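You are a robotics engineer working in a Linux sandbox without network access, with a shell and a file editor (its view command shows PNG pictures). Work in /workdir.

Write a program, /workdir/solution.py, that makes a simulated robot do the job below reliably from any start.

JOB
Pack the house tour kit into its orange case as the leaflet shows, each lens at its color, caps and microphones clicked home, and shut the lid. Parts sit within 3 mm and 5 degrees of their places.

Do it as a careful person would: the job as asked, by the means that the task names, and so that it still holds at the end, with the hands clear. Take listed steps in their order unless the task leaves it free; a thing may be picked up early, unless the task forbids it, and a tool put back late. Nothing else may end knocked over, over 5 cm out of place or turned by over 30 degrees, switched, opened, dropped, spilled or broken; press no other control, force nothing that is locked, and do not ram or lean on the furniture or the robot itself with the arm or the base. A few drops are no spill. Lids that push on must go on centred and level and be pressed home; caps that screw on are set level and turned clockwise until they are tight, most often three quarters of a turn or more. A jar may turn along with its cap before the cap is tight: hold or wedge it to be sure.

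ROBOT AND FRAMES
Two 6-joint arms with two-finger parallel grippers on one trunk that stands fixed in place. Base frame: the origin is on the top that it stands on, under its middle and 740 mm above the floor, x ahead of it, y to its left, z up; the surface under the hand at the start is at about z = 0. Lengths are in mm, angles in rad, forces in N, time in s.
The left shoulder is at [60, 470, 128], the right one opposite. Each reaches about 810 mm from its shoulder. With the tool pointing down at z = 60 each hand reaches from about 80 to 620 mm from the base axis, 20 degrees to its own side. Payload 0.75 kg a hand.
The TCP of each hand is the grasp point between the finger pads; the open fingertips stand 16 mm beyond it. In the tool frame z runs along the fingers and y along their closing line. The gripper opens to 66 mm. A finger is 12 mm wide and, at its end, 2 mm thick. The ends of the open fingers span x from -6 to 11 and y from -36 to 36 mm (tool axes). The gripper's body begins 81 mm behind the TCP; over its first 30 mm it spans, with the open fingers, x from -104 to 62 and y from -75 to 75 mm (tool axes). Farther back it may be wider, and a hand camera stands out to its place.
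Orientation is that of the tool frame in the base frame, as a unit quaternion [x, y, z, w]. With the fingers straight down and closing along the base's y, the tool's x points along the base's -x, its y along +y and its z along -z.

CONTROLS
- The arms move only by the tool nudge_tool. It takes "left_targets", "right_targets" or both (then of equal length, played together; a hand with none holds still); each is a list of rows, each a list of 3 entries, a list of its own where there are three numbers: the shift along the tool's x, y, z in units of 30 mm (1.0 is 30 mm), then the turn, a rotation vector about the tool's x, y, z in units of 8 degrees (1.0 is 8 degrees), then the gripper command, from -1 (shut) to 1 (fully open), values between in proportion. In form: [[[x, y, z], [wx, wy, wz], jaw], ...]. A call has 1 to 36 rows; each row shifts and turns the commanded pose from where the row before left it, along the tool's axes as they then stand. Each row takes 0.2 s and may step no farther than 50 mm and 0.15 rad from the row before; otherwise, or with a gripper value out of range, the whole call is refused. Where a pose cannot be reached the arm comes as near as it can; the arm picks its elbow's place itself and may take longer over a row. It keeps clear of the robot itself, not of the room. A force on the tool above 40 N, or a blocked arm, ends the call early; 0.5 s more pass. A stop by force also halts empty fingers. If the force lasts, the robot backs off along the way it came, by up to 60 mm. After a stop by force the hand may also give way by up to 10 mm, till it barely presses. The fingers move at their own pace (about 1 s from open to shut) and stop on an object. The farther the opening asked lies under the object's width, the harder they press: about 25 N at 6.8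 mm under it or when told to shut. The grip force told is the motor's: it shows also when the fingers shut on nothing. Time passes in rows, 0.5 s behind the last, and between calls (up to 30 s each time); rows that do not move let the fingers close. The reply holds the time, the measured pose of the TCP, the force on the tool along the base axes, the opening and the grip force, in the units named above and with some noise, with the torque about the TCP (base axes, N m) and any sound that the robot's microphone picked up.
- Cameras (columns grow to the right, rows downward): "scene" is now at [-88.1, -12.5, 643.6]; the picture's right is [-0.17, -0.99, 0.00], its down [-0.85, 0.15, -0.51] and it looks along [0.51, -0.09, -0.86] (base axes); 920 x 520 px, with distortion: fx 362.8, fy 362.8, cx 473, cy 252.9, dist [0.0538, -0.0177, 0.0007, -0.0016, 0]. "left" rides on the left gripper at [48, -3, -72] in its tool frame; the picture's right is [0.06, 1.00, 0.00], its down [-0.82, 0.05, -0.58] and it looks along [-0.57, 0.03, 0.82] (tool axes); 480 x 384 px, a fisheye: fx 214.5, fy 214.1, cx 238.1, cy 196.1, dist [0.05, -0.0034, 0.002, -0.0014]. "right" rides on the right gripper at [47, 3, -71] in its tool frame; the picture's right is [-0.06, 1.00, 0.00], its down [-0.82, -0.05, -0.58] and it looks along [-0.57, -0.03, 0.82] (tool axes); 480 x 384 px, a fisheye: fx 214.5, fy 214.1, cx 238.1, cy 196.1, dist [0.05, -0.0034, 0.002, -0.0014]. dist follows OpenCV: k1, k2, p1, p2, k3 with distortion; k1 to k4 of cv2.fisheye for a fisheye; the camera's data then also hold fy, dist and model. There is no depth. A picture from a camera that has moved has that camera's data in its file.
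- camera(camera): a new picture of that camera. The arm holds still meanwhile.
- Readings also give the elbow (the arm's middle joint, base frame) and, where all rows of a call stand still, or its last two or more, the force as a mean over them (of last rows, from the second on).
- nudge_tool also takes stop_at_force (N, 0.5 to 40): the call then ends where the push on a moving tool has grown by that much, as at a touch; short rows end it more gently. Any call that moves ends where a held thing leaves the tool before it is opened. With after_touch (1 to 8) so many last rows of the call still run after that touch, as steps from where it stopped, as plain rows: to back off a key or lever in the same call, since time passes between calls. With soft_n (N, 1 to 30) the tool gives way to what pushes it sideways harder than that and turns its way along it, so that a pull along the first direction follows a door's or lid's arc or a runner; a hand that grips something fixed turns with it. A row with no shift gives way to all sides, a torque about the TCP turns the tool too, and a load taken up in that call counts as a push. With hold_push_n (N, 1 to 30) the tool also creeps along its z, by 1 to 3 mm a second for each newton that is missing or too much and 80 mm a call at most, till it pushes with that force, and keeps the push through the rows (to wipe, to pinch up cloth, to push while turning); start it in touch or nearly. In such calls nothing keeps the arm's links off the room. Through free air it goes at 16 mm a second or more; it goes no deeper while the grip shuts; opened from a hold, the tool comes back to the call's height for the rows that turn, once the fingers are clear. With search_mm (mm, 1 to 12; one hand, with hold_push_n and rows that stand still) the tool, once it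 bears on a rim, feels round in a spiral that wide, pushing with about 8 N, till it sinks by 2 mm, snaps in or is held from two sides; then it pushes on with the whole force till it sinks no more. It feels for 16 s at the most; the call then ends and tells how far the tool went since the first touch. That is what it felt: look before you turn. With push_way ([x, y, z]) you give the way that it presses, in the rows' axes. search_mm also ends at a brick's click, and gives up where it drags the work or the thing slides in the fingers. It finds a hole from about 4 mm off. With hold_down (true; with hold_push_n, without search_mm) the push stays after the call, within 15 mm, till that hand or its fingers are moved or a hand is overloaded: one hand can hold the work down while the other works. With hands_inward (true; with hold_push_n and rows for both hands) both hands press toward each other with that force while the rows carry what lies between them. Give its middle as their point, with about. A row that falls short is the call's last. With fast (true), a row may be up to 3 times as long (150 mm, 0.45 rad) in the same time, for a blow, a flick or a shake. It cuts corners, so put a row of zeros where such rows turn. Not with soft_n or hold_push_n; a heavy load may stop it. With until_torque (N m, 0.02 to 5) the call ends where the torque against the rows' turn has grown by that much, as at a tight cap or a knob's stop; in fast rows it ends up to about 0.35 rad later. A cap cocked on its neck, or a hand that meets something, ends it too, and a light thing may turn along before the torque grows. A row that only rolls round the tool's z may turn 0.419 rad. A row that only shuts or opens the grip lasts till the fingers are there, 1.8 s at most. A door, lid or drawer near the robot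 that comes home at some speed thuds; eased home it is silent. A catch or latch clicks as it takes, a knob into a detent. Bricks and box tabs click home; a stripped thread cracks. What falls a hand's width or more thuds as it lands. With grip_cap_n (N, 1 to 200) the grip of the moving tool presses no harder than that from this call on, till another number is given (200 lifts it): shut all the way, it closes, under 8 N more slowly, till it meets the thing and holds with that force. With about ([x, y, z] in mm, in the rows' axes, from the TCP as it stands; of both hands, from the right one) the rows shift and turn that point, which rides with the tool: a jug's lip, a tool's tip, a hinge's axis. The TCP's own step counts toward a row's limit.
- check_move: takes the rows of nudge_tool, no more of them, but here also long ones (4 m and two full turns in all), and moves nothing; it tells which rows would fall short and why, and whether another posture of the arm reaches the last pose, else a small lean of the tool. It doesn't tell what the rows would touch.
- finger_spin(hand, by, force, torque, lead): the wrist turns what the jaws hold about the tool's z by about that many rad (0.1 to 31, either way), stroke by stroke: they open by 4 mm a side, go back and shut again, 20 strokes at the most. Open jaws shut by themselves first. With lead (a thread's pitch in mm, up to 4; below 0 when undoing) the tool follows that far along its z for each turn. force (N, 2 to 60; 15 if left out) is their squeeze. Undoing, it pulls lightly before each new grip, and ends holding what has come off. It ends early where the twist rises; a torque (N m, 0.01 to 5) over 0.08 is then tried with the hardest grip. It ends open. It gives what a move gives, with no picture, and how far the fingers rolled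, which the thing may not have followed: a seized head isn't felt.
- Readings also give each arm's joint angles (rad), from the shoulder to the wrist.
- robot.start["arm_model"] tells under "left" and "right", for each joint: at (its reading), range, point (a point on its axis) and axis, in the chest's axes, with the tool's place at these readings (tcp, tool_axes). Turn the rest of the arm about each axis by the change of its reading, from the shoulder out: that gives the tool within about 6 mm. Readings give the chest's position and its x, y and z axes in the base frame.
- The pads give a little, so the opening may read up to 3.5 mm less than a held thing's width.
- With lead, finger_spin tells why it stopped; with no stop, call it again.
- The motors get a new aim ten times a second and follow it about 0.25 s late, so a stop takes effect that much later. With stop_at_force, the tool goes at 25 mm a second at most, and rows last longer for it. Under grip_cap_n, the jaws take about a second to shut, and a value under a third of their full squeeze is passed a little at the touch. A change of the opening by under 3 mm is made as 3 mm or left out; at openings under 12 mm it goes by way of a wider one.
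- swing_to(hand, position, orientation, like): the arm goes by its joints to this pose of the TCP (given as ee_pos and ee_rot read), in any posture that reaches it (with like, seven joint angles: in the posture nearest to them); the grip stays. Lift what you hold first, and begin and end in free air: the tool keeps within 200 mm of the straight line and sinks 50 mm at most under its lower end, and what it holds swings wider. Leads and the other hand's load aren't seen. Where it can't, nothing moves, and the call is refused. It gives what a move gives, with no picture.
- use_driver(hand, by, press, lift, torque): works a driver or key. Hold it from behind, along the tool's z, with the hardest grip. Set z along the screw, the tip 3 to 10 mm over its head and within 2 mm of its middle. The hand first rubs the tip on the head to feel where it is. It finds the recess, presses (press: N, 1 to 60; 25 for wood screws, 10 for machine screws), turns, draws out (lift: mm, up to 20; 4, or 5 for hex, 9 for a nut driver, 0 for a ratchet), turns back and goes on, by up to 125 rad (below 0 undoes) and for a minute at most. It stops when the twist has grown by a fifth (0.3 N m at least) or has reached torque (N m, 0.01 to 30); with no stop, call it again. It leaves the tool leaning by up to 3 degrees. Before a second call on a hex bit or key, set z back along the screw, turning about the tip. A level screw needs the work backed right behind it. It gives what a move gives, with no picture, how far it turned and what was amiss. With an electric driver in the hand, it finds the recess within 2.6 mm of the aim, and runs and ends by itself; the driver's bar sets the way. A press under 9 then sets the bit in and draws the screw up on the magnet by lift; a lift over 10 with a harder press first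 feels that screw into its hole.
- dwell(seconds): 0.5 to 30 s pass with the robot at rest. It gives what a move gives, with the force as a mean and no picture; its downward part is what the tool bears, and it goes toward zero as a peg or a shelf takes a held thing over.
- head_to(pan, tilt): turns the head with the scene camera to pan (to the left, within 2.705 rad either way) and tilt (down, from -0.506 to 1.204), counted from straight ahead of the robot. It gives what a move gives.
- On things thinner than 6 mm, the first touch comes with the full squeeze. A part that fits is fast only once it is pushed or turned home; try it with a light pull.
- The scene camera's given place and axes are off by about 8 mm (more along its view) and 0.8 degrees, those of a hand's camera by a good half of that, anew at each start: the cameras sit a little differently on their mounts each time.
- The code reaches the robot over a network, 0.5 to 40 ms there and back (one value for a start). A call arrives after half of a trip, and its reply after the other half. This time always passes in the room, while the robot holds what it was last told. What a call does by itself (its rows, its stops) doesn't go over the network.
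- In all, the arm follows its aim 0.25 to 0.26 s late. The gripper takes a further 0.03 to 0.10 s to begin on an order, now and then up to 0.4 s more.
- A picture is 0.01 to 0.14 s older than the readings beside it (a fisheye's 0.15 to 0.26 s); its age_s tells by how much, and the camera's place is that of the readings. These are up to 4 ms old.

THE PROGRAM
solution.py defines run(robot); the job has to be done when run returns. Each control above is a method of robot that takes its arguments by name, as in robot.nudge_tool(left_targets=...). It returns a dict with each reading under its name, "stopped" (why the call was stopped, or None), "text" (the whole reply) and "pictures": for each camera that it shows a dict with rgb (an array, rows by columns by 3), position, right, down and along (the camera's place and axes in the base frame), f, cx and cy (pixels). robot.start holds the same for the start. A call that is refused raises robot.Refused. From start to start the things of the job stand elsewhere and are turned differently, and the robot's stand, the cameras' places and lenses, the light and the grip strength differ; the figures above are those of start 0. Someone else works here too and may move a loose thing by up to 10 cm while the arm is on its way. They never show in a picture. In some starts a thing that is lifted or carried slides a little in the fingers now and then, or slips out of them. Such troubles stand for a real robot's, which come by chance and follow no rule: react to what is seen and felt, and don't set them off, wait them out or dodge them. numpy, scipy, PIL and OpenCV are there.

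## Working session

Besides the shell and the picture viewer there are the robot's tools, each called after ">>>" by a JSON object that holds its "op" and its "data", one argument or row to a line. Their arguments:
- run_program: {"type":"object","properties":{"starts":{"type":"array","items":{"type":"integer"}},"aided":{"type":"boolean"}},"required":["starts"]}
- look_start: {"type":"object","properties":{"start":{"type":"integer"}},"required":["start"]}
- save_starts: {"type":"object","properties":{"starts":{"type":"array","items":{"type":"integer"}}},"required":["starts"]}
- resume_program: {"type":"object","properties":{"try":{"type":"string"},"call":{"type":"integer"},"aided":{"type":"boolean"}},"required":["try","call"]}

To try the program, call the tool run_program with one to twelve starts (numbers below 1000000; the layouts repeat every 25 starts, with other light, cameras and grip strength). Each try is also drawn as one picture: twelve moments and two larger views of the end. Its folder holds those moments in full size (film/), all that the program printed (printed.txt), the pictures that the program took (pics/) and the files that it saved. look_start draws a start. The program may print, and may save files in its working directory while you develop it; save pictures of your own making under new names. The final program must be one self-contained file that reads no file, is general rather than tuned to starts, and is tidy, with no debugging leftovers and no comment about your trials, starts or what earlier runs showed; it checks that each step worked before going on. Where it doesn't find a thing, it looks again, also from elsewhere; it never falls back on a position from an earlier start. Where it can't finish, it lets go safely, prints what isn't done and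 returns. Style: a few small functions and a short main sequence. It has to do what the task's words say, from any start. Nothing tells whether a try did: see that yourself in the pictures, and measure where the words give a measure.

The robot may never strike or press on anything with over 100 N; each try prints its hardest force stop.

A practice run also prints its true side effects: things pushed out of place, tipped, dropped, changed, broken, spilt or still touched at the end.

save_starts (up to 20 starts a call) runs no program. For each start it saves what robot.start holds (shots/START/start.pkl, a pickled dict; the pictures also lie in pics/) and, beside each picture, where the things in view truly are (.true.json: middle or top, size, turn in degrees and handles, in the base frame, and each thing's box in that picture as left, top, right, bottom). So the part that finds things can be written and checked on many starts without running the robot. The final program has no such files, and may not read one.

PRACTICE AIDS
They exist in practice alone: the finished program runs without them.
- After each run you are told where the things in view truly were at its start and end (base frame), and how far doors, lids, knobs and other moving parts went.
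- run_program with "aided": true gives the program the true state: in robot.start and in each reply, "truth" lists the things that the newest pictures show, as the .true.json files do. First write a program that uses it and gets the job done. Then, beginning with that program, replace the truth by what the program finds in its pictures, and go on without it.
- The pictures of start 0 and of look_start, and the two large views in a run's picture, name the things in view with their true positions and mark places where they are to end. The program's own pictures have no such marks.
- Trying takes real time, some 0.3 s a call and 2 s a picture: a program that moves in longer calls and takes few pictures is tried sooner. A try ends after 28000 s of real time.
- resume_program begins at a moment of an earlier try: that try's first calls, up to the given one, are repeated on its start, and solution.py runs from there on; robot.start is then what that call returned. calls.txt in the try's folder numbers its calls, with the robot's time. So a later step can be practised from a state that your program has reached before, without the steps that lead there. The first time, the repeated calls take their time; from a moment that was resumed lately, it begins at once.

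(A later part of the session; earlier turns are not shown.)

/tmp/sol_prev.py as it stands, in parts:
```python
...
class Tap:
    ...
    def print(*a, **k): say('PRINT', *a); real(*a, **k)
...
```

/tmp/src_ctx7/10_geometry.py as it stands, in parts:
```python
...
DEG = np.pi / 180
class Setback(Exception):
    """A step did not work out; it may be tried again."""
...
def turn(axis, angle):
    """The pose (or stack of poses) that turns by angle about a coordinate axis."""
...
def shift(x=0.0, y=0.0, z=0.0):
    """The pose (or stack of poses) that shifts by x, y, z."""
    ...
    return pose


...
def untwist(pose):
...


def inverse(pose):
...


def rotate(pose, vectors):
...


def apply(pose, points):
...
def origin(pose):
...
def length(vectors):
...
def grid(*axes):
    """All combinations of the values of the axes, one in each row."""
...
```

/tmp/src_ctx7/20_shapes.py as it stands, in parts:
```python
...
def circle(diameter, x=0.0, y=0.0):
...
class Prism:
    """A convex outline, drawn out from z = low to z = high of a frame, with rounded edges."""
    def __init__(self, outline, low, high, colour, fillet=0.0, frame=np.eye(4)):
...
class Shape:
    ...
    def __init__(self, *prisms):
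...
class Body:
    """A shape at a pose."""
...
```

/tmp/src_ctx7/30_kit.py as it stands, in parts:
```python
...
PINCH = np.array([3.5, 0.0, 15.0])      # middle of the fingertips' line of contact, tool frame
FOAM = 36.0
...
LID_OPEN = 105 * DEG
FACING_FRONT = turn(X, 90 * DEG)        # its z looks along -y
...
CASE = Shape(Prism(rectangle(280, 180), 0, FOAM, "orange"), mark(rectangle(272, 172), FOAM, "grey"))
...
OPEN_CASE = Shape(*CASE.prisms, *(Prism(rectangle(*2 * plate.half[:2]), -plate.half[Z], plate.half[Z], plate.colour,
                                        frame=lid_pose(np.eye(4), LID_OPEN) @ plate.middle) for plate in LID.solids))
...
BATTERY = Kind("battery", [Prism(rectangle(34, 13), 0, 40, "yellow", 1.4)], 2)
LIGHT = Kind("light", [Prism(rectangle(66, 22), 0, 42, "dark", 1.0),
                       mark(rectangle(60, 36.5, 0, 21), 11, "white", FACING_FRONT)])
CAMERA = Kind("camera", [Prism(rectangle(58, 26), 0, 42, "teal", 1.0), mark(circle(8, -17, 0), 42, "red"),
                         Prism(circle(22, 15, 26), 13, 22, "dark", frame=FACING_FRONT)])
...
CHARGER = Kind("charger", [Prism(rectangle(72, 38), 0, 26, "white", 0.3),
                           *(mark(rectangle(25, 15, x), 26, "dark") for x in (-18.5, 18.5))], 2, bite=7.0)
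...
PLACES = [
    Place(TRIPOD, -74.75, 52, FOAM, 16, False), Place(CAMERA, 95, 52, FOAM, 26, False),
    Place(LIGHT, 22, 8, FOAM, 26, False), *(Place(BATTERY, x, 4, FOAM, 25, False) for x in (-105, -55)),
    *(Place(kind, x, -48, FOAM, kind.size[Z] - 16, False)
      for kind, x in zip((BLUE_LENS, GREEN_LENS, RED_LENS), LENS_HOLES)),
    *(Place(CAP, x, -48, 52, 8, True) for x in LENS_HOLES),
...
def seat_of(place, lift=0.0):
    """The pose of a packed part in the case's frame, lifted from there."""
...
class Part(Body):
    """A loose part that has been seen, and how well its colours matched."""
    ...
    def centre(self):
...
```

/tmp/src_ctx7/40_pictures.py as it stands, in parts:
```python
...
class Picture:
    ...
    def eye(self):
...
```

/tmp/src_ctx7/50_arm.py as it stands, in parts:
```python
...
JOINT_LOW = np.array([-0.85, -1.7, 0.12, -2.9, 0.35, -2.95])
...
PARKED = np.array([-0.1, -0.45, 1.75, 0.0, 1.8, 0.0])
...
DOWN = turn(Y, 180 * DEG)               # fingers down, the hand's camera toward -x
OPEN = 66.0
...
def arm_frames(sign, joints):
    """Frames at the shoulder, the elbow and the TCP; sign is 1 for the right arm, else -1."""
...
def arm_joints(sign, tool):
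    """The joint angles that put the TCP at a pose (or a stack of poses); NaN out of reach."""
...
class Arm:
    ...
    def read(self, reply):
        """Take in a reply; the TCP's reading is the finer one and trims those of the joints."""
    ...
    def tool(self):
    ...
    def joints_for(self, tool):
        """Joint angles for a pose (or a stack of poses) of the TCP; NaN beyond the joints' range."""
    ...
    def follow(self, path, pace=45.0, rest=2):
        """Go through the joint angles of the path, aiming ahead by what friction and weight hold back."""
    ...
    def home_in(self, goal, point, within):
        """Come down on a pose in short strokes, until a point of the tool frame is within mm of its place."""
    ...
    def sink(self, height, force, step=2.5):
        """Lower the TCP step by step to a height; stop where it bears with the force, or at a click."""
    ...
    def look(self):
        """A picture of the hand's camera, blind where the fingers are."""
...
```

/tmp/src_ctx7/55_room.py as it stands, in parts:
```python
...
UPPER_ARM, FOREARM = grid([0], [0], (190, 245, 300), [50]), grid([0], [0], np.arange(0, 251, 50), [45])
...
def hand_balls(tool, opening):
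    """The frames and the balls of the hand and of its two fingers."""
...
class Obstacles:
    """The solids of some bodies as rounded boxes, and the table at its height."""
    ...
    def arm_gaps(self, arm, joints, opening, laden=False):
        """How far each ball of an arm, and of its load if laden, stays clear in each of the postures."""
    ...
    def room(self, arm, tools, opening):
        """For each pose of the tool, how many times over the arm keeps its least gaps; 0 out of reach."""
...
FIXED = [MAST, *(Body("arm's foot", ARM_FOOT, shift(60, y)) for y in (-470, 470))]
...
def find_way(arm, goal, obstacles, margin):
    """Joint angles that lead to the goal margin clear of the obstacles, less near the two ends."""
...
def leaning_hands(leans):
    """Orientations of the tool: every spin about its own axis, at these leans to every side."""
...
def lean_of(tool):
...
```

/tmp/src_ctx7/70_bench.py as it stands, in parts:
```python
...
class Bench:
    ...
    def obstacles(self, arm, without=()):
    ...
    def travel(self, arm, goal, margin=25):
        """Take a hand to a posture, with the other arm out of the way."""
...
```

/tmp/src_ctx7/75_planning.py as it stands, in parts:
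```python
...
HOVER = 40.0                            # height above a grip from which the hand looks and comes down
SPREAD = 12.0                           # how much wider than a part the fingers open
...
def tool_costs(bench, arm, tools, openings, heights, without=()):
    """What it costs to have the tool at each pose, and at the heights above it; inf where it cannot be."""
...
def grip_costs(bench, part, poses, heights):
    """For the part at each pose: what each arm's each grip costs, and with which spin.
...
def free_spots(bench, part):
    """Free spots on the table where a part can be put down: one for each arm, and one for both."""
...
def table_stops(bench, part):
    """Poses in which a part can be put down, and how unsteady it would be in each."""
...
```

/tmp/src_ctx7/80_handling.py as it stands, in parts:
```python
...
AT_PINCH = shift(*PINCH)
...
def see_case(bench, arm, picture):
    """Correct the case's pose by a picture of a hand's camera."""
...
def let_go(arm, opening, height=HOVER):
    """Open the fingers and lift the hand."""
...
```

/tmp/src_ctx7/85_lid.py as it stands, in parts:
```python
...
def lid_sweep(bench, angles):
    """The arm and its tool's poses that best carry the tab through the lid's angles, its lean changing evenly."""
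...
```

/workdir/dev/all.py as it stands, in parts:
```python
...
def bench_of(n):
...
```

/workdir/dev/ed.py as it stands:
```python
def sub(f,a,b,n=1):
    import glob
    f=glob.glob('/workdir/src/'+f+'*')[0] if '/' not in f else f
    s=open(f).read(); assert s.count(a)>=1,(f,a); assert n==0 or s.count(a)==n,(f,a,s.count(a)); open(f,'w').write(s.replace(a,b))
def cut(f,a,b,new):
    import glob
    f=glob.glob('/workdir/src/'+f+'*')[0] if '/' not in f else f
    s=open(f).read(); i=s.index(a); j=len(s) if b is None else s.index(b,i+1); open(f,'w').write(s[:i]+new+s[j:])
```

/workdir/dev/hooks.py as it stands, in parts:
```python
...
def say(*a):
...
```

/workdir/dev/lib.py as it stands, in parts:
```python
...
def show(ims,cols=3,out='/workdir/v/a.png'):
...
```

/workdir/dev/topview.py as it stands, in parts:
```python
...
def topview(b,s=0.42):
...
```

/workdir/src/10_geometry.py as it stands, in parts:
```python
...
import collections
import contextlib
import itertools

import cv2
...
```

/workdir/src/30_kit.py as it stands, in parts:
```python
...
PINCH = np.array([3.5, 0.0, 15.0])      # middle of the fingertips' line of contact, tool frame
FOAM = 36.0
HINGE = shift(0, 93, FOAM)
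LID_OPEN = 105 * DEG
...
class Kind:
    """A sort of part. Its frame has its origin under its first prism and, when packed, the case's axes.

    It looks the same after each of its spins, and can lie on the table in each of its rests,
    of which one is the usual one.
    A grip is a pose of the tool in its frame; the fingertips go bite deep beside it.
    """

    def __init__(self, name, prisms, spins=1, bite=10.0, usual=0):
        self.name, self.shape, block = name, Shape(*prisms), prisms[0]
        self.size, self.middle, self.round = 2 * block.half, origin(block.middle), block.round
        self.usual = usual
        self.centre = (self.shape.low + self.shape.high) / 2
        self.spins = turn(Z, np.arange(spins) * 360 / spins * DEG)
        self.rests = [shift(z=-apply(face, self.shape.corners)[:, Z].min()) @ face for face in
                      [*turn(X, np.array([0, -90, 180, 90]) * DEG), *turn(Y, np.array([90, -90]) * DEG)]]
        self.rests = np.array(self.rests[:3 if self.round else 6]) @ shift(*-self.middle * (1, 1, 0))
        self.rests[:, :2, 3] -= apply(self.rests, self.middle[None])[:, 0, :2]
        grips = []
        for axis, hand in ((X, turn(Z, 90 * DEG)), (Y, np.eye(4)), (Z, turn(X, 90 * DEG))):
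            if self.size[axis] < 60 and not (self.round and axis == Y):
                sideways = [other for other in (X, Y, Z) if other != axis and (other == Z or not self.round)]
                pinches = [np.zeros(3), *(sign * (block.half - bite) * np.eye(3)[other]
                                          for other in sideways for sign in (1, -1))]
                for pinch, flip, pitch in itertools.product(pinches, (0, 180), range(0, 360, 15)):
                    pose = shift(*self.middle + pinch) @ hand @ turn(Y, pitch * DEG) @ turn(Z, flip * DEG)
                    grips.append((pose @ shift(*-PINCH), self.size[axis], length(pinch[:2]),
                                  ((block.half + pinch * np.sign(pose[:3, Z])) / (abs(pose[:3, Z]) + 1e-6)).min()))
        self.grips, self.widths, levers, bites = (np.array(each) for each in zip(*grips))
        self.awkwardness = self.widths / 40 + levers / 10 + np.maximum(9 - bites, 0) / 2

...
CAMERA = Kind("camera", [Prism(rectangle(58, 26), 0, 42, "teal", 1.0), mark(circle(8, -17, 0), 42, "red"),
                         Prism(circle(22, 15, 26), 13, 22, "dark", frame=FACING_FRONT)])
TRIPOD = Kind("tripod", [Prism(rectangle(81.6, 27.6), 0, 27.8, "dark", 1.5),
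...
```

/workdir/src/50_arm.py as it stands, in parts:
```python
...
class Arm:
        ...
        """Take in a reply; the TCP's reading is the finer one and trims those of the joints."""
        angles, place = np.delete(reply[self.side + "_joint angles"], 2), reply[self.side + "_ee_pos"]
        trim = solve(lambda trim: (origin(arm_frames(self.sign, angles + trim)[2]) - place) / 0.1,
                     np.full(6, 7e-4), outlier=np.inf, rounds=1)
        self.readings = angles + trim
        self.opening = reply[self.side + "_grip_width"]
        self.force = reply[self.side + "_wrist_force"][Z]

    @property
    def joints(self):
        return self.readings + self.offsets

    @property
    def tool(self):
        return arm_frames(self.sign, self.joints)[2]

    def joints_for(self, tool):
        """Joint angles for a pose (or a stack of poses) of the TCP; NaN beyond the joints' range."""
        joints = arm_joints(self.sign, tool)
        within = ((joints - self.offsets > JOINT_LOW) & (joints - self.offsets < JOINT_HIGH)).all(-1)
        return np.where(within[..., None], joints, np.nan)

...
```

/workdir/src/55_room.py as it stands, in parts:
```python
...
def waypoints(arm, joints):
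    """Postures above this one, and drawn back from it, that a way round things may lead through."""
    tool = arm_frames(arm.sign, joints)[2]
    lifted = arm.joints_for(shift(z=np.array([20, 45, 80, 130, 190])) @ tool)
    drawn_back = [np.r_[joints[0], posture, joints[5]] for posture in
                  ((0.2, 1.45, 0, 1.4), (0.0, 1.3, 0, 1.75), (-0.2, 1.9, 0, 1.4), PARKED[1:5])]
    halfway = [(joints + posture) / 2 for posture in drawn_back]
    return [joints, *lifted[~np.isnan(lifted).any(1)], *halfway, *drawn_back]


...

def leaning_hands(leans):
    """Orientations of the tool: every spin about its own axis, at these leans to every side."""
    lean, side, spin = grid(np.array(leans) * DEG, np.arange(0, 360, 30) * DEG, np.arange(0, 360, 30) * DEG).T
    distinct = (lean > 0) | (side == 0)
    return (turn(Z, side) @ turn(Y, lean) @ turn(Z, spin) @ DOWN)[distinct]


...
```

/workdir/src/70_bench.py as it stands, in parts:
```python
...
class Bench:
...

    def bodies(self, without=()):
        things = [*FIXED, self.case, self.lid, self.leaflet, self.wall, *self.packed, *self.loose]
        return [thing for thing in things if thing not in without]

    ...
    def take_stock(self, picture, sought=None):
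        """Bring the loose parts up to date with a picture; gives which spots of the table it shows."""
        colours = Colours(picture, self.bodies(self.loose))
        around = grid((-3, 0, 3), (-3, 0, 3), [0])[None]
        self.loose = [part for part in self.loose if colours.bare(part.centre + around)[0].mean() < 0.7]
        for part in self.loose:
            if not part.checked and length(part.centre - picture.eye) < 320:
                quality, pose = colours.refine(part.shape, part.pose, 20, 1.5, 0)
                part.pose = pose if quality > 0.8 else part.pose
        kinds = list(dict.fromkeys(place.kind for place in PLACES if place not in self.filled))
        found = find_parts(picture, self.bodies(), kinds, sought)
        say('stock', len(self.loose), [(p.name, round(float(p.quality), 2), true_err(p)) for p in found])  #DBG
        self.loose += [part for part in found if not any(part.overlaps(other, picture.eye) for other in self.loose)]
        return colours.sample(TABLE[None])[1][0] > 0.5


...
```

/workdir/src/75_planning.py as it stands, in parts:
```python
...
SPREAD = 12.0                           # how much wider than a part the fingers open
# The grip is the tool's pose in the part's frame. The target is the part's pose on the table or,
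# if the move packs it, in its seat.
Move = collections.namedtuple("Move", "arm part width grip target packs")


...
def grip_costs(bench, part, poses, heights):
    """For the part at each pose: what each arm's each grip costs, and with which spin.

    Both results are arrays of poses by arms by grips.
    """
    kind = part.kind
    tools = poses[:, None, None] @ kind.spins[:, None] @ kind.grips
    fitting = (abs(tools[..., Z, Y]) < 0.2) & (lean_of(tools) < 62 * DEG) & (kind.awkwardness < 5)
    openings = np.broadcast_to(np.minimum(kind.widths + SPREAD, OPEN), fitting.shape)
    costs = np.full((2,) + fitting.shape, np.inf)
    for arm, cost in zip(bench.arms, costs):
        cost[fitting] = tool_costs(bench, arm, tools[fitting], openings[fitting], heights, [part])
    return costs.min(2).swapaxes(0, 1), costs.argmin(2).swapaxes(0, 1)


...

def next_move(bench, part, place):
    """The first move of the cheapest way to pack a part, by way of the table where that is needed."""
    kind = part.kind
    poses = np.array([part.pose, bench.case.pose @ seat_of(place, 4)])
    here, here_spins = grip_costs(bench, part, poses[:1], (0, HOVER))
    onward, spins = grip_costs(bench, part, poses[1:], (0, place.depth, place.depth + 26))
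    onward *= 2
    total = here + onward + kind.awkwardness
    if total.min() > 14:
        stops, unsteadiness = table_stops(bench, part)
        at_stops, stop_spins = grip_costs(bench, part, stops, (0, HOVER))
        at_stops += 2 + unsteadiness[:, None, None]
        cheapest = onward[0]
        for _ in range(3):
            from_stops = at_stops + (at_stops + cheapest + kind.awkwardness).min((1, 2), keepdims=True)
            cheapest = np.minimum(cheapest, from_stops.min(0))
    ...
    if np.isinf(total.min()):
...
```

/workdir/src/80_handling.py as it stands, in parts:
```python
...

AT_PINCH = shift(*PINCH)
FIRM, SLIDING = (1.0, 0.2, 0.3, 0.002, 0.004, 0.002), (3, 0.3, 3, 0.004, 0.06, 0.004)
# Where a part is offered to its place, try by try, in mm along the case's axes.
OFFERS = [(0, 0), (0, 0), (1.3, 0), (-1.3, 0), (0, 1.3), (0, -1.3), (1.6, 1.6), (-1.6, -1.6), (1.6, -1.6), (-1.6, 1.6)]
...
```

```bash
cd /workdir && cat > /tmp/e.py <<'E'
exec(open('/workdir/dev/ed.py').read())
sub('10','import contextlib\n','import contextlib\nimport copy\n')
# grips set aside for the camera
sub('30','''    A grip is a pose of the tool in its frame; the fingertips go bite deep beside it.
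''','''    A grip is a pose of the tool in its frame; the fingertips go bite deep beside it, and
    keep aside from its middle by so much along x.
''')
sub('30','def __init__(self, name, prisms, spins=1, bite=10.0, usual=0):','def __init__(self, name, prisms, spins=1, bite=10.0, aside=0.0, usual=0):')
sub('30','''                for pinch, flip, pitch in itertools.product(pinches, (0, 180), range(0, 360, 15)):
''','''                pinches = [pinch + (aside * (axis != X and not pinch[X]), 0, 0) for pinch in pinches]
                for pinch, flip, pitch in itertools.product(pinches, (0, 180), range(0, 360, 15)):
''')
sub('30','Prism(circle(22, 15, 26), 13, 22, "dark", frame=FACING_FRONT)])','Prism(circle(22, 15, 26), 13, 22, "dark", frame=FACING_FRONT)], aside=-8.0)')
sub('55','''def leaning_hands(leans):
    """Orientations of the tool: every spin about its own axis, at these leans to every side."""
    lean, side, spin = grid(np.array(leans) * DEG, np.arange(0, 360, 30) * DEG, np.arange(0, 360, 30) * DEG).T
''','''def leaning_hands(leans, step=30):
    """Orientations of the tool: every spin about its own axis, at these leans (degrees) to every side."""
    lean, side, spin = grid(leans, range(0, 360, step), range(0, 360, step)).T * DEG
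''')
sub('70','''    def bodies(self, without=()):''','''    def imagined(self, case_pose, lid_angle):
        """The bench as it would be with the case, or its lid, elsewhere."""
        other = copy.copy(self)
        other.case, other.lid_angle = Body("case", CASE, case_pose), lid_angle
        return other

    def bodies(self, without=()):''')
sub('75','''# The grip is the tool's pose in the part's frame. The target is the part's pose on the table or,
# if the move packs it, in its seat.
Move = collections.namedtuple("Move", "arm part width grip target packs")
''','''# The grip is the tool's pose in the part's frame. The target is the part's pose on the table or,
# if the move packs it, in its seat.
Move = collections.namedtuple("Move", "arm part width opening grip hover target packs")
''')
sub('75','''    costs = np.full((2,) + fitting.shape, np.inf)
''','''    itself = Obstacles([Body(kind.name, kind.shape, np.eye(4))], -np.inf)
    for height in (0, 9, 18):
        hand = hand_balls(((inverse(poses) @ shift(z=height))[:, None, None] @ tools)[fitting], openings[fitting])
        fitting[fitting] = np.min([itself.gaps(*group).min(1) for group in hand], 0) > 2
    costs = np.full((2,) + fitting.shape, np.inf)
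''')
cut('75','def next_move',None,'''def picking_costs(bench, part):
    return grip_costs(bench, part, part.pose[None], (0, HOVER))


def placing_costs(bench, part, place):
    seat = bench.case.pose @ seat_of(place, 4)
    return grip_costs(bench, part, seat[None], (0, place.depth, place.depth + 26))


def fetching_move(bench, part):
    """A move that only gets a part out of a tight spot; the fingers meet it askew and turn it as they shut."""
    kind, middle = part.kind, apply(part.pose, part.kind.middle[None])[0]
    pinch = shift(*middle[:2], max(2 * middle[Z] - 12, 6))
    tools = pinch @ leaning_hands(range(0, 61, 10), 15) @ inverse(AT_PINCH)
    across = abs(rotate(inverse(part.pose), tools[:, :3, Y])) * (kind.size < 60)
    if kind.round:
        across[:, X] = length(across[:, :2])
    skews, widths = np.arccos(across.max(1).clip(0.6, 1)), kind.size[across.argmax(1)]
    openings = np.minimum(widths / np.cos(skews) + 16 * np.tan(skews) + SPREAD, OPEN)
    upright = np.flatnonzero((skews < 46 * DEG) & (abs(tools[:, Z, Y]) < 0.5))
    costs = np.array([tool_costs(bench, arm, tools[upright], openings[upright], (0, 13, 26)) for arm in bench.arms])
    costs += (8 * skews + 12 * abs(tools[:, Z, Y]) + widths / 20)[upright]
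    which, best = np.unravel_index(costs.argmin(), costs.shape)
    arm, best = bench.arms[which], upright[best]
    grip = inverse(part.pose) @ tools[best]
    stops = shift(*free_spots(bench, part).T)[:, None] @ turn(Z, np.arange(0, 360, 30) * DEG)
    stops = stops.reshape(-1, 4, 4) @ shift(*-middle[:2]) @ part.pose
    onward = tool_costs(bench, arm, stops @ grip, openings[best], (0, HOVER), [part])
    if np.isinf(costs.min() + onward.min()):
        raise Setback(f"no hand can get at the {part.name}")
    return Move(arm, part, widths[best], openings[best], grip, 26.0, stops[onward.argmin()], False)


def next_move(bench, part, place):
    """The first move of the cheapest way to pack a part, by way of the table where that is needed."""
    kind = part.kind
    (here, here_spins), (onward, spins) = picking_costs(bench, part), placing_costs(bench, part, place)
    if np.isinf(onward.min()):
        raise Setback(f"no hand can reach the place of the {part.name}")
    if np.isinf(here.min()):
        return fetching_move(bench, part)
    poses, total = seat_of(place)[None], here + 2 * onward + kind.awkwardness
    if total.min() > 14:
        stops, unsteadiness = table_stops(bench, part)
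        at_stops, stop_spins = grip_costs(bench, part, stops, (0, HOVER))
        at_stops += 2 + unsteadiness[:, None, None]
        cheapest = 2 * onward[0]
        for _ in range(3):
            from_stops = at_stops + (at_stops + cheapest + kind.awkwardness).min((1, 2), keepdims=True)
            cheapest = np.minimum(cheapest, from_stops.min(0))
        total = np.vstack([total, here + from_stops + kind.awkwardness])
        poses, spins = np.vstack([poses, stops]), np.vstack([spins, stop_spins])
    if np.isinf(total.min()):
        return fetching_move(bench, part)
    target, arm, grip = np.unravel_index(total.argmin(), total.shape)
    spin, width = kind.spins[here_spins[0, arm, grip]], kind.widths[grip]
    pose = poses[target] @ kind.spins[spins[target, arm, grip]] @ inverse(spin)
    return Move(bench.arms[arm], part, width, width + SPREAD, spin @ kind.grips[grip], HOVER, pose, target == 0)
''')
sub('80','AT_PINCH = shift(*PINCH)\n','')
sub('30','FOAM = 36.0\n','AT_PINCH = shift(*PINCH)\nFOAM = 36.0\n')
open('/workdir/src/83_sliding.py','w').write('''# ---------------------------------------------------------------- making room by sliding the case

CASE_RIMS = np.c_[np.vstack([OPEN_CASE.solids[0].edges[::5, :3], OPEN_CASE.solids[1].edges[::5, :3]]), :]
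''')
open('/workdir/src/83_sliding.py','w').write('''# ---------------------------------------------------------------- making room by sliding the case

CASE_BALLS = np.pad(np.vstack([solid.edges[::7, :3] for solid in OPEN_CASE.solids[:2]]), ((0, 0), (0, 1)))
HANDLE_DEPTH = 9.0                      # how far the fingertips go into an empty pocket


def hardship(bench, part):
    """What it costs, with the best grips, to pick a part up and to reach the hardest of the empty places."""
    picking = picking_costs(bench, part)[0].min()
    empty = [place for place in PLACES if place not in bench.filled] * int(np.isfinite(picking))
    return min(picking, 40) + min(max((placing_costs(bench, Part(place.kind, 1, None), place)[0].min()
                                       for place in empty), default=0), 40)


def free_ways(bench):
    """Rows of poses along which the case can slide without touching anything, the shortest first."""
    steps = np.arange(-150, 151, 25)
    ends = grid(steps, steps, np.arange(-45, 46, 15) * DEG)
    x, y, yaw = np.linspace(0, ends[length(ends * (1, 1, 120)).argsort()], 10).T
    others = Obstacles([*FIXED, bench.leaflet, bench.wall, *bench.loose], -np.inf)
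    for way in bench.case.pose @ shift(x, y) @ turn(Z, yaw):
        gaps = others.gaps(way, CASE_BALLS)
        if (gaps >= np.minimum(gaps[0] - 1, 10)).all():
            yield way


def case_handle(bench, way):
    """The arm, its tool's poses and the length of the empty pocket by which it best slides the case along a way."""
    pockets = [place for place in PLACES if place.kind in (LIGHT, CHARGER, CAMERA) and place not in bench.filled]
    lean, spin = grid((0, 10, 20, -10), (90, -90)).T * DEG
    choices = [(np.inf, None)]
    for arm, place in itertools.product(bench.arms, pockets):
        hands = shift(place.x, place.y, FOAM - HANDLE_DEPTH) @ turn(X, lean) @ turn(Z, spin) @ DOWN @ inverse(AT_PINCH)
        costs = np.max([tool_costs(bench.imagined(pose, LID_OPEN), arm, pose @ hands, OPEN, (0, HOVER), ()) for pose in way[::3]], 0)
        costs += np.hypot(place.x, place.y) / 50
        choices.append((costs.min(), (arm, way @ hands[costs.argmin()], place.kind.size[X] + 1)))
    return min(choices, key=lambda choice: choice[0])[1]
''')
E
python3 /tmp/e.py
```

```text
(no output)
```

```bash
cd /workdir && cat > src/83_sliding.py <<'E'
# ---------------------------------------------------------------- making room by sliding the case

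CASE_BALLS = np.pad(np.vstack([solid.edges[::7, :3] for solid in OPEN_CASE.solids[:2]]), ((0, 0), (0, 1)))
HANDLE_DEPTH = 9.0                      # how far the fingertips go into an empty pocket
ROOMY, HOPELESS = 9.0, 40.0             # costs of a grip


def hardship(bench, part, places, limit=np.inf):
    """What it costs to pick a part up, plus what it costs to reach the hardest of some places."""
    picking, placing = min(picking_costs(bench, part)[0].min(), HOPELESS), 0
    for place in places:
        if picking + placing < limit:
            placing = max(placing, min(placing_costs(bench, Part(place.kind, 1, None), place)[0].min(), HOPELESS))
    return picking + placing


def free_ways(bench):
    """Rows of poses along which the case can slide without touching anything, the shortest first."""
    steps = np.arange(-150, 151, 25)
    ends = grid(steps, steps, np.arange(-45, 46, 15) * DEG)
    others = Obstacles([*FIXED, bench.leaflet, bench.wall, *bench.loose], -np.inf)
    for end in sorted(ends, key=lambda end: length(end * (1, 1, 120))):
        x, y, yaw = np.linspace(0, end, 10).T
        way = bench.case.pose @ shift(x, y) @ turn(Z, yaw)
        gaps = others.gaps(way, CASE_BALLS).min(1)
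        if gaps.min() >= min(gaps[0] - 1, 10):
            yield length(end * (1, 1, 120)), way


def case_handle(bench, way):
    """The arm, its pose in the case's frame and the empty pocket's length, to slide the case along a way."""
    lean, spin = grid((0, 10, 20, -10), (90, -90)).T * DEG
    best, handle = np.inf, None
    for arm, place in itertools.product(bench.arms, bench.empty):
        if place.kind in (LIGHT, CHARGER, CAMERA):
            hands = shift(place.x, place.y, FOAM - HANDLE_DEPTH) @ turn(X, lean) @ turn(Z, spin) @ DOWN
            hands = hands @ inverse(AT_PINCH)
            costs = np.max([tool_costs(bench.imagined(pose, LID_OPEN), arm, pose @ hands, OPEN - 12,
                                       (HANDLE_DEPTH + 5, HOVER)) for pose in way[::3]], 0)
            costs += np.hypot(place.x, place.y) / 50
            if costs.min() < min(best, 2 * ROOMY):
                best, handle = costs.min(), (arm, hands[costs.argmin()], place.kind.size[X] + 1)
    return handle


def slide_case(bench, way, arm, hand, pocket):
    """Spread the fingers in an empty pocket, and slide the case along a way."""
    motion = inverse(way[0]) @ way[1:]
    arm.grip(pocket - 25)
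    bench.travel(arm, arm.joints_for(shift(z=HOVER) @ bench.case.pose @ hand), 20)
    see_case(bench, arm, arm.look())
    goal = bench.case.pose @ hand
    arm.home_in(shift(z=HANDLE_DEPTH + 6) @ goal, PINCH, 1.0)
    arm.sink(goal[Z, 3], 7, 4.0)
    if arm.tool[Z, 3] > goal[Z, 3] + 4:
        raise Setback("the fingers missed the pocket")
    try:
        spread = arm.grip(OPEN)
        say('spread', pocket, spread, arm.force - arm.unloaded)  #DBG
        for pose in bench.case.pose @ motion:
            arm.follow([arm_joints(arm.sign, pose @ hand)], 8.0, rest=0)
            bench.case.pose = pose
            say('  slide', origin(arm.tool) - origin(pose @ hand), arm.opening, np.array(bench.robot.last[arm.side + '_wrist_force']))  #DBG
    finally:
        let_go(arm, pocket - 25)
    see_case(bench, arm, arm.look())
    say('slid', untwist(inverse(way[-1]) @ bench.case.pose) * (1, 1, 1, 57, 57, 57))  #DBG


def roomier_spot(bench, part, place):
    """The arguments of slide_case that make room to pack a part; None if there is no need, or no way."""
    if hardship(bench, part, [place]) < 1.5 * ROOMY:
        return None
    best, plan = hardship(bench, part, bench.empty) - 4, None
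    for distance, way in free_ways(bench):
        if distance / 50 + 4 > best:
            break
        cost = distance / 50 + hardship(bench.imagined(way[-1], LID_OPEN), part, bench.empty, best - distance / 50)
        if cost < best and (handle := case_handle(bench, way)):
            best, plan = cost, (way, *handle)
    return plan
E
cat > /tmp/e.py <<'E'
exec(open('/workdir/dev/ed.py').read())
sub('70','''    @property
    def packed(self):''','''    @property
    def empty(self):
        return [place for place in PLACES if place not in self.filled]

    @property
    def packed(self):''')
sub('70','kinds = list(dict.fromkeys(place.kind for place in PLACES if place not in self.filled))','kinds = list(dict.fromkeys(place.kind for place in self.empty))')
sub('90','for place in PLACES if place not in bench.filled]','for place in bench.empty]')
E
python3 /tmp/e.py
cat > dev/plantest.py <<'E'
exec(open('/workdir/dev/all.py').read())
def jitter(b,rng):
    for p in b.loose:
        others=Obstacles(b.bodies([p]),-np.inf); B=np.pad(p.shape.edges[::3,:3],((0,0),(0,1)))
        for _ in range(50):
            c=shift(*p.centre[:2]); T=shift(*rng.uniform(-70,70,2))@c@turn(Z,rng.uniform(0,6.3))@inverse(c)@p.pose; q=apply(T,p.kind.centre[None])[0][:2]
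            if others.gaps(T[None],B).min()>14 and 108<length(q)<605 and q[0]>-40 and length(abs(q)-(0,470)-(60,0))>123 and abs(q[1])<480: p.pose=T; break
def test(n):
    b=bench_of(n%25); out=''; t0=time.time()
    if n>=25: jitter(b,np.random.default_rng(n))
    for a in b.arms: a.readings=PARKED.copy()
    for pl in PLACES:
        ps=[p for p in b.loose if p.kind is pl.kind]
        if ps:
            p=ps[0]; o_=' '+p.name[:3]+str(p.centre[:2].round().astype(int))+':'; odd=False
            try:
                for k in range(5):
                    h=hardship(b,p,[pl]); plan=roomier_spot(b,p,pl)
                    if plan:
                        d=untwist(inverse(b.case.pose)@plan[0][-1]); b.case.pose=plan[0][-1]; o_+=f'SLIDE({d[0]:.0f},{d[1]:.0f},{d[5]/DEG:.0f} {plan[1].side[0]}{plan[3]:.0f} h{h:.0f}>{hardship(b,p,[pl]):.0f})'; odd=True
                    elif h>13.5: o_+=f'h{h:.0f}'; odd=True
                    m=next_move(b,p,pl); end=b.case.pose@m.target if m.packs else m.target; a=m.arm; T=p.pose@m.grip
                    o_+=f'{a.side[0].upper()}{lean_of(T)/DEG:.0f}>{lean_of(end@m.grip)/DEG:.0f}'
                    if m.hover<HOVER: o_+=f'FETCH(roll {np.arcsin(abs(T[Z,Y]))/DEG:.0f} op {m.opening:.0f} room {b.obstacles(a).room(a,T[None],m.opening)[0]:.1f})'; odd=True
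                    if k>1: odd=True
                    a.opening=m.opening
                    for T,held in ((shift(z=m.hover)@p.pose@m.grip,None),(shift(z=HOVER if not m.packs else pl.depth+30)@end@m.grip,p)):
                        a.held=held; a.hold=inverse(m.grip); o=b.arms[a is b.arms[0]]; o.readings=PARKED.copy(); g=a.joints_for(T)
                        try: find_way(a,g,b.obstacles(a,[held]),20)
                        except Setback: o_+='(NOWAY)'; odd=True
                        a.readings=g
                    a.held=None; p.pose=end
                    if m.packs: break
                else: o_+='FAIL loops'
            except Setback as e: o_+='FAIL '+str(e); odd=True
            b.loose.remove(p); out+=o_*odd
        b.filled.append(pl)
    low=next((l for l in (3,10,17,25,35,50,70) if lid_sweep(b,np.linspace(LID_OPEN,l*DEG,22))),'FAIL')
    print(n,out,'' if low==3 else f'lid {low}',round(time.time()-t0),'s',flush=True)
if __name__=='__main__':
    import multiprocessing; cv2.setNumThreads(1)
    with multiprocessing.Pool(2) as P: P.map(test,eval(sys.argv[1]),1)
E
time OMP_NUM_THREADS=1 OPENBLAS_NUM_THREADS=1 python3 dev/plantest.py 'range(25)'
```

```text
1  cha[591 -97]:SLIDE(-50,-25,30 r73 h41>4)R30>30 mic[ 165 -313]:R0>0R45>45R0>0  14 s
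0  mic[  58 -293]:R30>30R45>45R15>15 mic[  93 -351]:h41R40>40FETCH(roll 0 op 38 room 0.8)R45>45R45>45  17 s
2  mic[ 265 -246]:R0>0R45>45R15>15 mic[ 173 -303]:R0>0R45>45R0>0  19 s
3   18 s
5  mic[ 133 -333]:R30>30R45>45R15>15  14 s
4  mic[  74 -339]:h42R40>40FETCH(roll 0 op 52 room 0.6)R45>45R30>30 lid 17 21 s
6   9 s
7  mic[ 132 -299]:R15>15R45>45R0>0  10 s
9  cam[ 559 -132]:SLIDE(-25,-25,0 r67 h41>3)R15>15R0>0  14 s
8  bat[ 499 -125]:SLIDE(0,-75,15 r73 h41>4)R30>30(NOWAY)R15>15  20 s
11  mic[  80 -302]:R15>15R45>45R0>0  10 s
10  cam[514 -19]:SLIDE(50,-50,15 r67 h41>5)L30>30(NOWAY)R15>15 mic[ 187 -425]:R30>30R45>45R0>0  20 s
12  mic[ 186 -429]:R30>30R45>45R0>0  14 s
13  mic[ 183 -430]:R30>30R45>45R15>15  10 s
14  mic[ 182 -428]:R45>45R45>45R0>0  10 s
15  bat[ 524 -104]:SLIDE(0,-25,15 r73 h41>4)R30>30  11 s
16   10 s
17   9 s
18  mic[ 282 -302]:R0>0R45>45R0>0  11 s
20   10 s
21  mic[  56 -242]:R30>30R45>45R15>15 lid 10 11 s
19  blu[115 285]:SLIDE(50,-25,0 r73 h43>4)L15>15 red[ 24 159]:SLIDE(50,-50,30 r73 h21>5)L45>45L15>15  57 s
22  mic[ 106 -349]:R15>15R45>45R0>0  32 s
23  mic[ 285 -242]:R0>0R45>45R0>0 mic[ 209 -283]:R0>0R45>45R0>0  13 s
24   25 s
real	3m32.681s
user	6m33.260s
sys	0m11.265s
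```

```bash
cd /workdir && cat > /tmp/a.py <<'E'
__name__='x'
exec(open('/workdir/dev/topview.py').read())
ims=[]
for n,kind in ((8,BATTERY),(10,CAMERA)):
    b=bench_of(n)
    for a in b.arms: a.readings=PARKED.copy()
    p=max((p for p in b.loose if p.kind is kind),key=lambda p:p.centre[0]); pl=[q for q in PLACES if q.kind is kind][-1]
    b.filled=PLACES[:PLACES.index(pl)]
    for f in b.filled: b.loose.remove([q for q in b.loose if q.kind is f.kind and q is not p][0])
    plan=roomier_spot(b,p,pl); b.case.pose=plan[0][-1]; m=next_move(b,p,pl); a=m.arm; a.opening=m.opening
    g=a.joints_for(shift(z=HOVER)@p.pose@m.grip); print(a.side,g/DEG,m.width,b.obstacles(a).arm_gaps(a,g[None],a.opening).min())
    try: print(np.array(find_way(a,g,b.obstacles(a),25))/DEG)
    except Setback as e: print(e)
    a.readings=g; a.held=p; a.hold=inverse(m.grip); g=a.joints_for(shift(z=HOVER)@(b.case.pose@m.target if m.packs else m.target)@m.grip)
    try: print(np.array(find_way(a,g,b.obstacles(a,[p]),25))/DEG)
    except Setback as e: print(e)
    im=topview(b,.6)
    u,f,t=arm_frames(a.sign,a.readings)
    for T,B in [(u,UPPER_ARM),(f,FOREARM),*hand_balls(t,a.opening)]:
        for c,r in zip(apply(T,B[:,:3]),B[:,3]): cv2.circle(im,(int((650-c[1])*.6),int((760-c[0])*.6)),int(r*.6),(255,0,255),1)
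    ims.append(im)
show(ims,2)
E
python3 /tmp/a.py
```

```text
right [ 27.37  56.97  30.58  28.9  101.34  74.92] 34.0 26.837953753845294
[[ -5.73 -25.78 100.27   0.   103.13   0.  ]
 [ 27.37  56.97  30.58  28.9  101.34  74.92]]
[[ 27.37  56.97  30.58  28.9  101.34  74.92]
 [ 18.93  11.46  83.08   0.    80.21  50.33]
 [ 18.93  -3.54 129.63  28.44  70.57  50.33]]
left [ 40.31  59.22  27.91  22.41  72.6  130.39] 58.0 9.48777106496749
[[  4.48 -29.84  95.97  -0.45 111.53  10.04]
 [ 37.6   49.13  40.66  23.64  71.21 126.68]
 [ 40.31  59.22  27.91  22.41  72.6  130.39]]
no free way for the left arm
```

View /workdir/v/a.png

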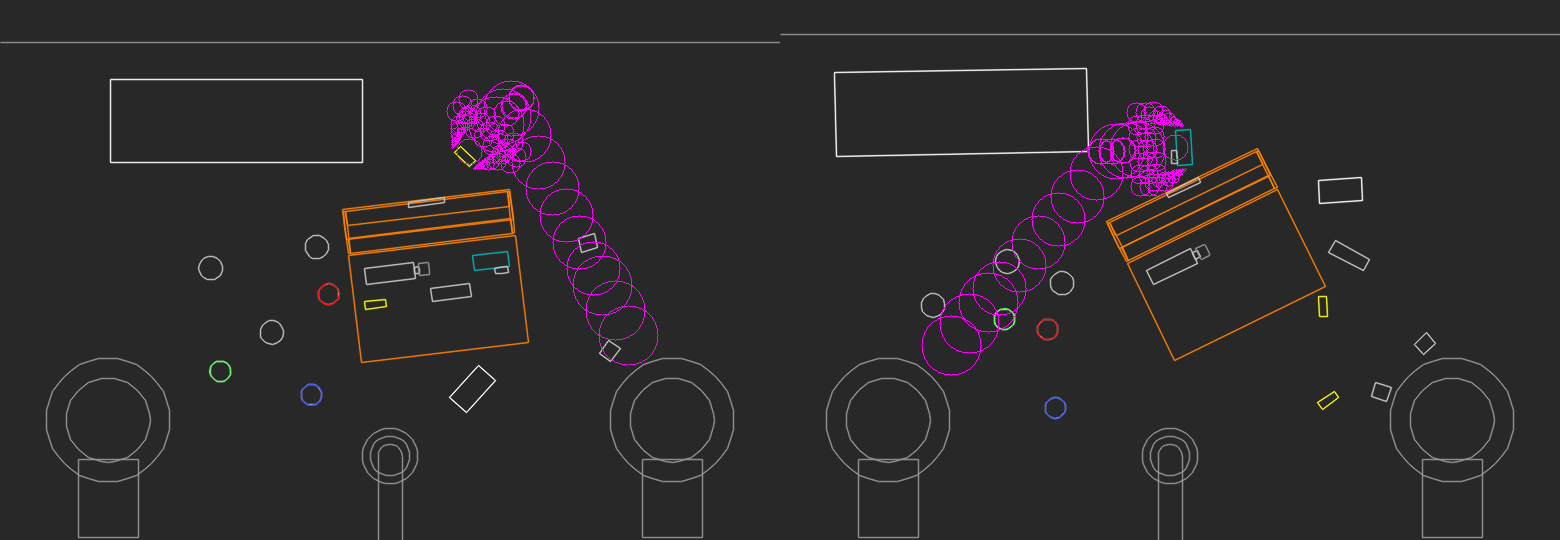

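```bash
cd /workdir && cat > /tmp/e.py <<'E'
exec(open('/workdir/dev/ed.py').read())
sub('55','''    return [joints, *lifted[~np.isnan(lifted).any(1)], *halfway, *drawn_back]''','''    raised = joints - grid((0, 0.3), (0.2, 0.45, 0.75), [0], [0], [0], [0])
    raised = raised[(raised - arm.offsets > JOINT_LOW).all(1)]
    return [joints, *lifted[~np.isnan(lifted).any(1)], *raised, *halfway, *drawn_back]''')
sub('83','''    picking, placing = min(picking_costs(bench, part)[0].min(), HOPELESS), 0
''','''    picking, placing = 2 * min((picking_costs(bench, part)[0] + part.kind.awkwardness).min(), HOPELESS), 0
''')
sub('83','''    if hardship(bench, part, [place]) < 1.5 * ROOMY:''','''    if hardship(bench, part, [place]) < 2.5 * ROOMY:''')
sub('83','''    best, plan = hardship(bench, part, bench.empty) - 4, None
    for distance, way in free_ways(bench):
        if distance / 50 + 4 > best:
            break
        cost = distance / 50 + hardship(bench.imagined(way[-1], LID_OPEN), part, bench.empty, best - distance / 50)
''','''    best, plan = hardship(bench, part, bench.empty) - 6, None
    for distance, way in free_ways(bench):
        cost = distance / 70
        if cost + 7 > best:
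            break
        cost += hardship(bench.imagined(way[-1], LID_OPEN), part, bench.empty, best - cost)
''')
sub('dev/plantest.py','h>13.5','h>22.5')
sub('dev/plantest.py','if k>1: odd=True','if k>2: odd=True')
E
python3 /tmp/e.py; time OMP_NUM_THREADS=1 OPENBLAS_NUM_THREADS=1 python3 dev/plantest.py '[1,8,9,10,15,19]+list(range(25,50))'
```

```text
1  cha[591 -97]:SLIDE(-50,-50,30 r73 h81>7)R30>30  12 s
9  cam[ 559 -132]:SLIDE(-25,-25,0 r67 h81>8)R15>15R0>0  17 s
8  bat[ 499 -125]:SLIDE(125,-50,-30 r73 h81>7)R30>30 mic[ 355 -330]:h81FAIL no hand can get at the microphone  42 s
10  cam[514 -19]:SLIDE(-50,-100,0 r67 h81>8)R30>30R0>0 lid 17 24 s
15  bat[ 524 -104]:SLIDE(-25,-50,15 r73 h81>5)R15>15 cap[422 193]:SLIDE(25,25,-30 r73 h25>7)L0>0  30 s
25  mic[  26 -320]:h81R50>50FETCH(roll 0 op 53 room 0.5)R45>45R0>0  20 s
26  cha[560 -59]:SLIDE(-50,-50,-0 r73 h81>7)R30>30  14 s
19  blu[115 285]:SLIDE(50,-25,0 r73 h83>7)L15>15 red[ 24 159]:SLIDE(50,-50,30 r73 h42>10)L45>45L15>15  57 s
28   8 s
27  cha[  76 -109]:SLIDE(0,25,15 r73 h82>19)L45>45L15>15  25 s
30   13 s
31   8 s
32   8 s
29  cap[333 160]:SLIDE(100,50,-15 r73 h33>7)L15>15  41 s
33   13 s
34  tri[  5 304]:h82L40>40FETCH(roll 10 op 53 room 1.4)L0>0  14 s
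36   8 s
37   13 s
35  tri[434 169]:SLIDE(25,-0,-15 r67 h82>6)L0>0 cam[512 -49]:SLIDE(-75,-150,30 r67 h81>7)R15>15 bat[  29 -330]:h82R40>40FETCH(roll 10 op 50 room 1.2)R30>30 lid 17 33 s
38  mic[ -37 -199]:h81FAIL no hand can get at the microphone  11 s
40   10 s
39   12 s
42   7 s
41   10 s
43   9 s
45   11 s
46  lid 10 9 s
44  blu[ 62 251]:SLIDE(50,-50,30 l73 h83>7)L30>30(NOWAY) red[ 27 117]:SLIDE(0,-75,0 r73 h81>11)L45>45L15>15 mic[  -6 -302]:h81R50>50FETCH(roll 0 op 48 room 0.5)R45>45  52 s
48   10 s
49   15 s
47  bat[  55 -323]:h82R20>20FETCH(roll 14 op 31 room 2.8)R15>15 cap[212 107]:SLIDE(0,-50,0 r73 h26>9)L10>10FETCH(roll 0 op 51 room 3.0)L0>0FETCH(roll 0 op 51 room 3.0)L0>0FETCH(roll 0 op 51 room 3.0)L0>0FETCH(roll 0 op 51 room 3.0)L0>0FETCH(roll 0 op 51 room 3.0)FAIL loops cap[300 122]:L10>10FETCH(roll 0 op 51 room 3.0)L0>0FETCH(roll 0 op 51 room 3.0)L0>0FETCH(roll 0 op 51 room 3.0)L0>0FETCH(roll 0 op 51 room 3.0)L0>0FETCH(roll 0 op 51 room 3.0)FAIL loops cap[292 320]:L0>0FETCH(roll 0 op 51 room 3.0)L0>0FETCH(roll 0 op 51 room 3.0)L0>0FETCH(roll 0 op 51 room 3.0)L0>0FETCH(roll 0 op 51 room 3.0)L0>0FETCH(roll 0 op 51 room 3.0)FAIL loops cha[ 547 -126]:SLIDE(-25,0,15 r73 h81>17)L45>45L15>15R15>15 mic[  16 -171]:h81FAIL no hand can get at the microphone  152 s
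real	6m45.178s
user	11m24.997s
sys	0m16.442s
```

```bash
cd /workdir && cat > /tmp/e.py <<'E'
exec(open('/workdir/dev/ed.py').read())
cut('83','ROOMY, HOPELESS','def free_ways','''EASY, TIGHT, HOPELESS = 5.0, 11.0, 40.0                 # costs of a grip


def hardship(bench, task):
    """What the best grip costs to pick a loose part up, or to put one into a place."""
    if isinstance(task, Part):
        costs = picking_costs(bench, task)[0] + task.kind.awkwardness
    else:
        costs = placing_costs(bench, Part(task.kind, 1, None), task)[0] + task.kind.awkwardness
    return min(costs.min(), HOPELESS)


''')
sub('83','2 * ROOMY','2 * TIGHT')
cut('83','def roomier_spot',None,'''def roomier_spot(bench, part, place):
    """The arguments of slide_case that make room to pack a part and hinder no other; None if there is no need or no way."""
    needs = [hardship(bench, task) for task in (part, place)]
    if max(needs) < TIGHT:
        return None
    others = [task for task in (*bench.empty, *bench.loose) if task not in (part, place)]
    allowed = [0, 0] + [max(hardship(bench, task), EASY) for task in others]
    best, plan = sum(needs) - 3, None
    for distance, way in free_ways(bench):
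        cost, moved = distance / 120, bench.imagined(way[-1], LID_OPEN)
        for task, allowance in zip((part, place, *others), allowed):
            if cost < best:
                cost += max(hardship(moved, task) - allowance, 0)
        if cost < best and (handle := case_handle(bench, way)):
            best, plan = cost, (way, *handle)
    return plan
''')
sub('75','range(0, 61, 10), 15)','range(0, 71, 10), 15)')
sub('dev/plantest.py','h=hardship(b,p,[pl])','h=max(hardship(b,p),hardship(b,pl))')
sub('dev/plantest.py','{hardship(b,p,[pl]):.0f}','{hardship(b,p):.0f},{hardship(b,pl):.0f}')
sub('dev/plantest.py','h>22.5','h>11')
E
python3 /tmp/e.py; time OMP_NUM_THREADS=1 OPENBLAS_NUM_THREADS=1 python3 dev/plantest.py '[1,8,9,10,15,19,27,29,35,38,44,47]'
```

```text
1  cha[591 -97]:SLIDE(-75,-25,30 r73 h40>3,3)R30>30  23 s
8  bat[ 499 -125]:SLIDE(25,-75,30 r73 h40>3,2)R30>30(NOWAY)R15>15  26 s
9  cam[ 559 -132]:SLIDE(-25,-25,0 r67 h40>3,3)R15>15R0>0  21 s
10  cam[514 -19]:SLIDE(-50,-100,0 r67 h40>4,3)R30>30R0>0 lid 17 30 s
15  bat[ 524 -104]:SLIDE(-25,-50,30 r73 h40>2,1)R15>15  30 s
27  cha[  76 -109]:SLIDE(0,25,15 r73 h40>9,3)L45>45L15>15  39 s
19  blu[115 285]:SLIDE(75,-75,45 l73 h40>2,2)L15>15(NOWAY)  75 s
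29  cap[333 160]:SLIDE(75,25,-15 r73 h16>3,3)L15>15  72 s
35  tri[434 169]:SLIDE(25,-0,-15 r67 h40>2,3)L0>0 cam[512 -49]:SLIDE(-75,-150,45 r67 h40>3,3)R15>15 bat[  29 -330]:h40R40>40FETCH(roll 10 op 50 room 1.2)R30>30 lid 17 56 s
38  mic[ -37 -199]:h40FAIL no hand can get at the microphone  11 s
44  blu[ 62 251]:SLIDE(75,-75,45 l73 h40>3,2)L30>30(NOWAY) mic[  -6 -302]:h40R50>50FETCH(roll 0 op 48 room 0.5)R30>60  50 s
47  bat[  55 -323]:h40R20>20FETCH(roll 14 op 31 room 2.8)R15>15 cap[212 107]:SLIDE(0,-50,0 r73 h12>4,3)L10>10FETCH(roll 0 op 51 room 3.0)L0>0FETCH(roll 0 op 51 room 3.0)L0>0FETCH(roll 0 op 51 room 3.0)L0>0FETCH(roll 0 op 51 room 3.0)L0>0FETCH(roll 0 op 51 room 3.0)FAIL loops cap[300 122]:L10>10FETCH(roll 0 op 51 room 3.0)L0>0FETCH(roll 0 op 51 room 3.0)L0>0FETCH(roll 0 op 51 room 3.0)L0>0FETCH(roll 0 op 51 room 3.0)L0>0FETCH(roll 0 op 51 room 3.0)FAIL loops cap[292 320]:L0>0FETCH(roll 0 op 51 room 3.0)L0>0FETCH(roll 0 op 51 room 3.0)L0>0FETCH(roll 0 op 51 room 3.0)L0>0FETCH(roll 0 op 51 room 3.0)L0>0FETCH(roll 0 op 51 room 3.0)FAIL loops cha[ 547 -126]:SLIDE(-25,0,15 r73 h40>8,3)L45>45L15>15R15>15 mic[  16 -171]:h40FAIL no hand can get at the microphone  166 s
real	6m3.702s
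user	9m44.079s
sys	0m12.133s
```

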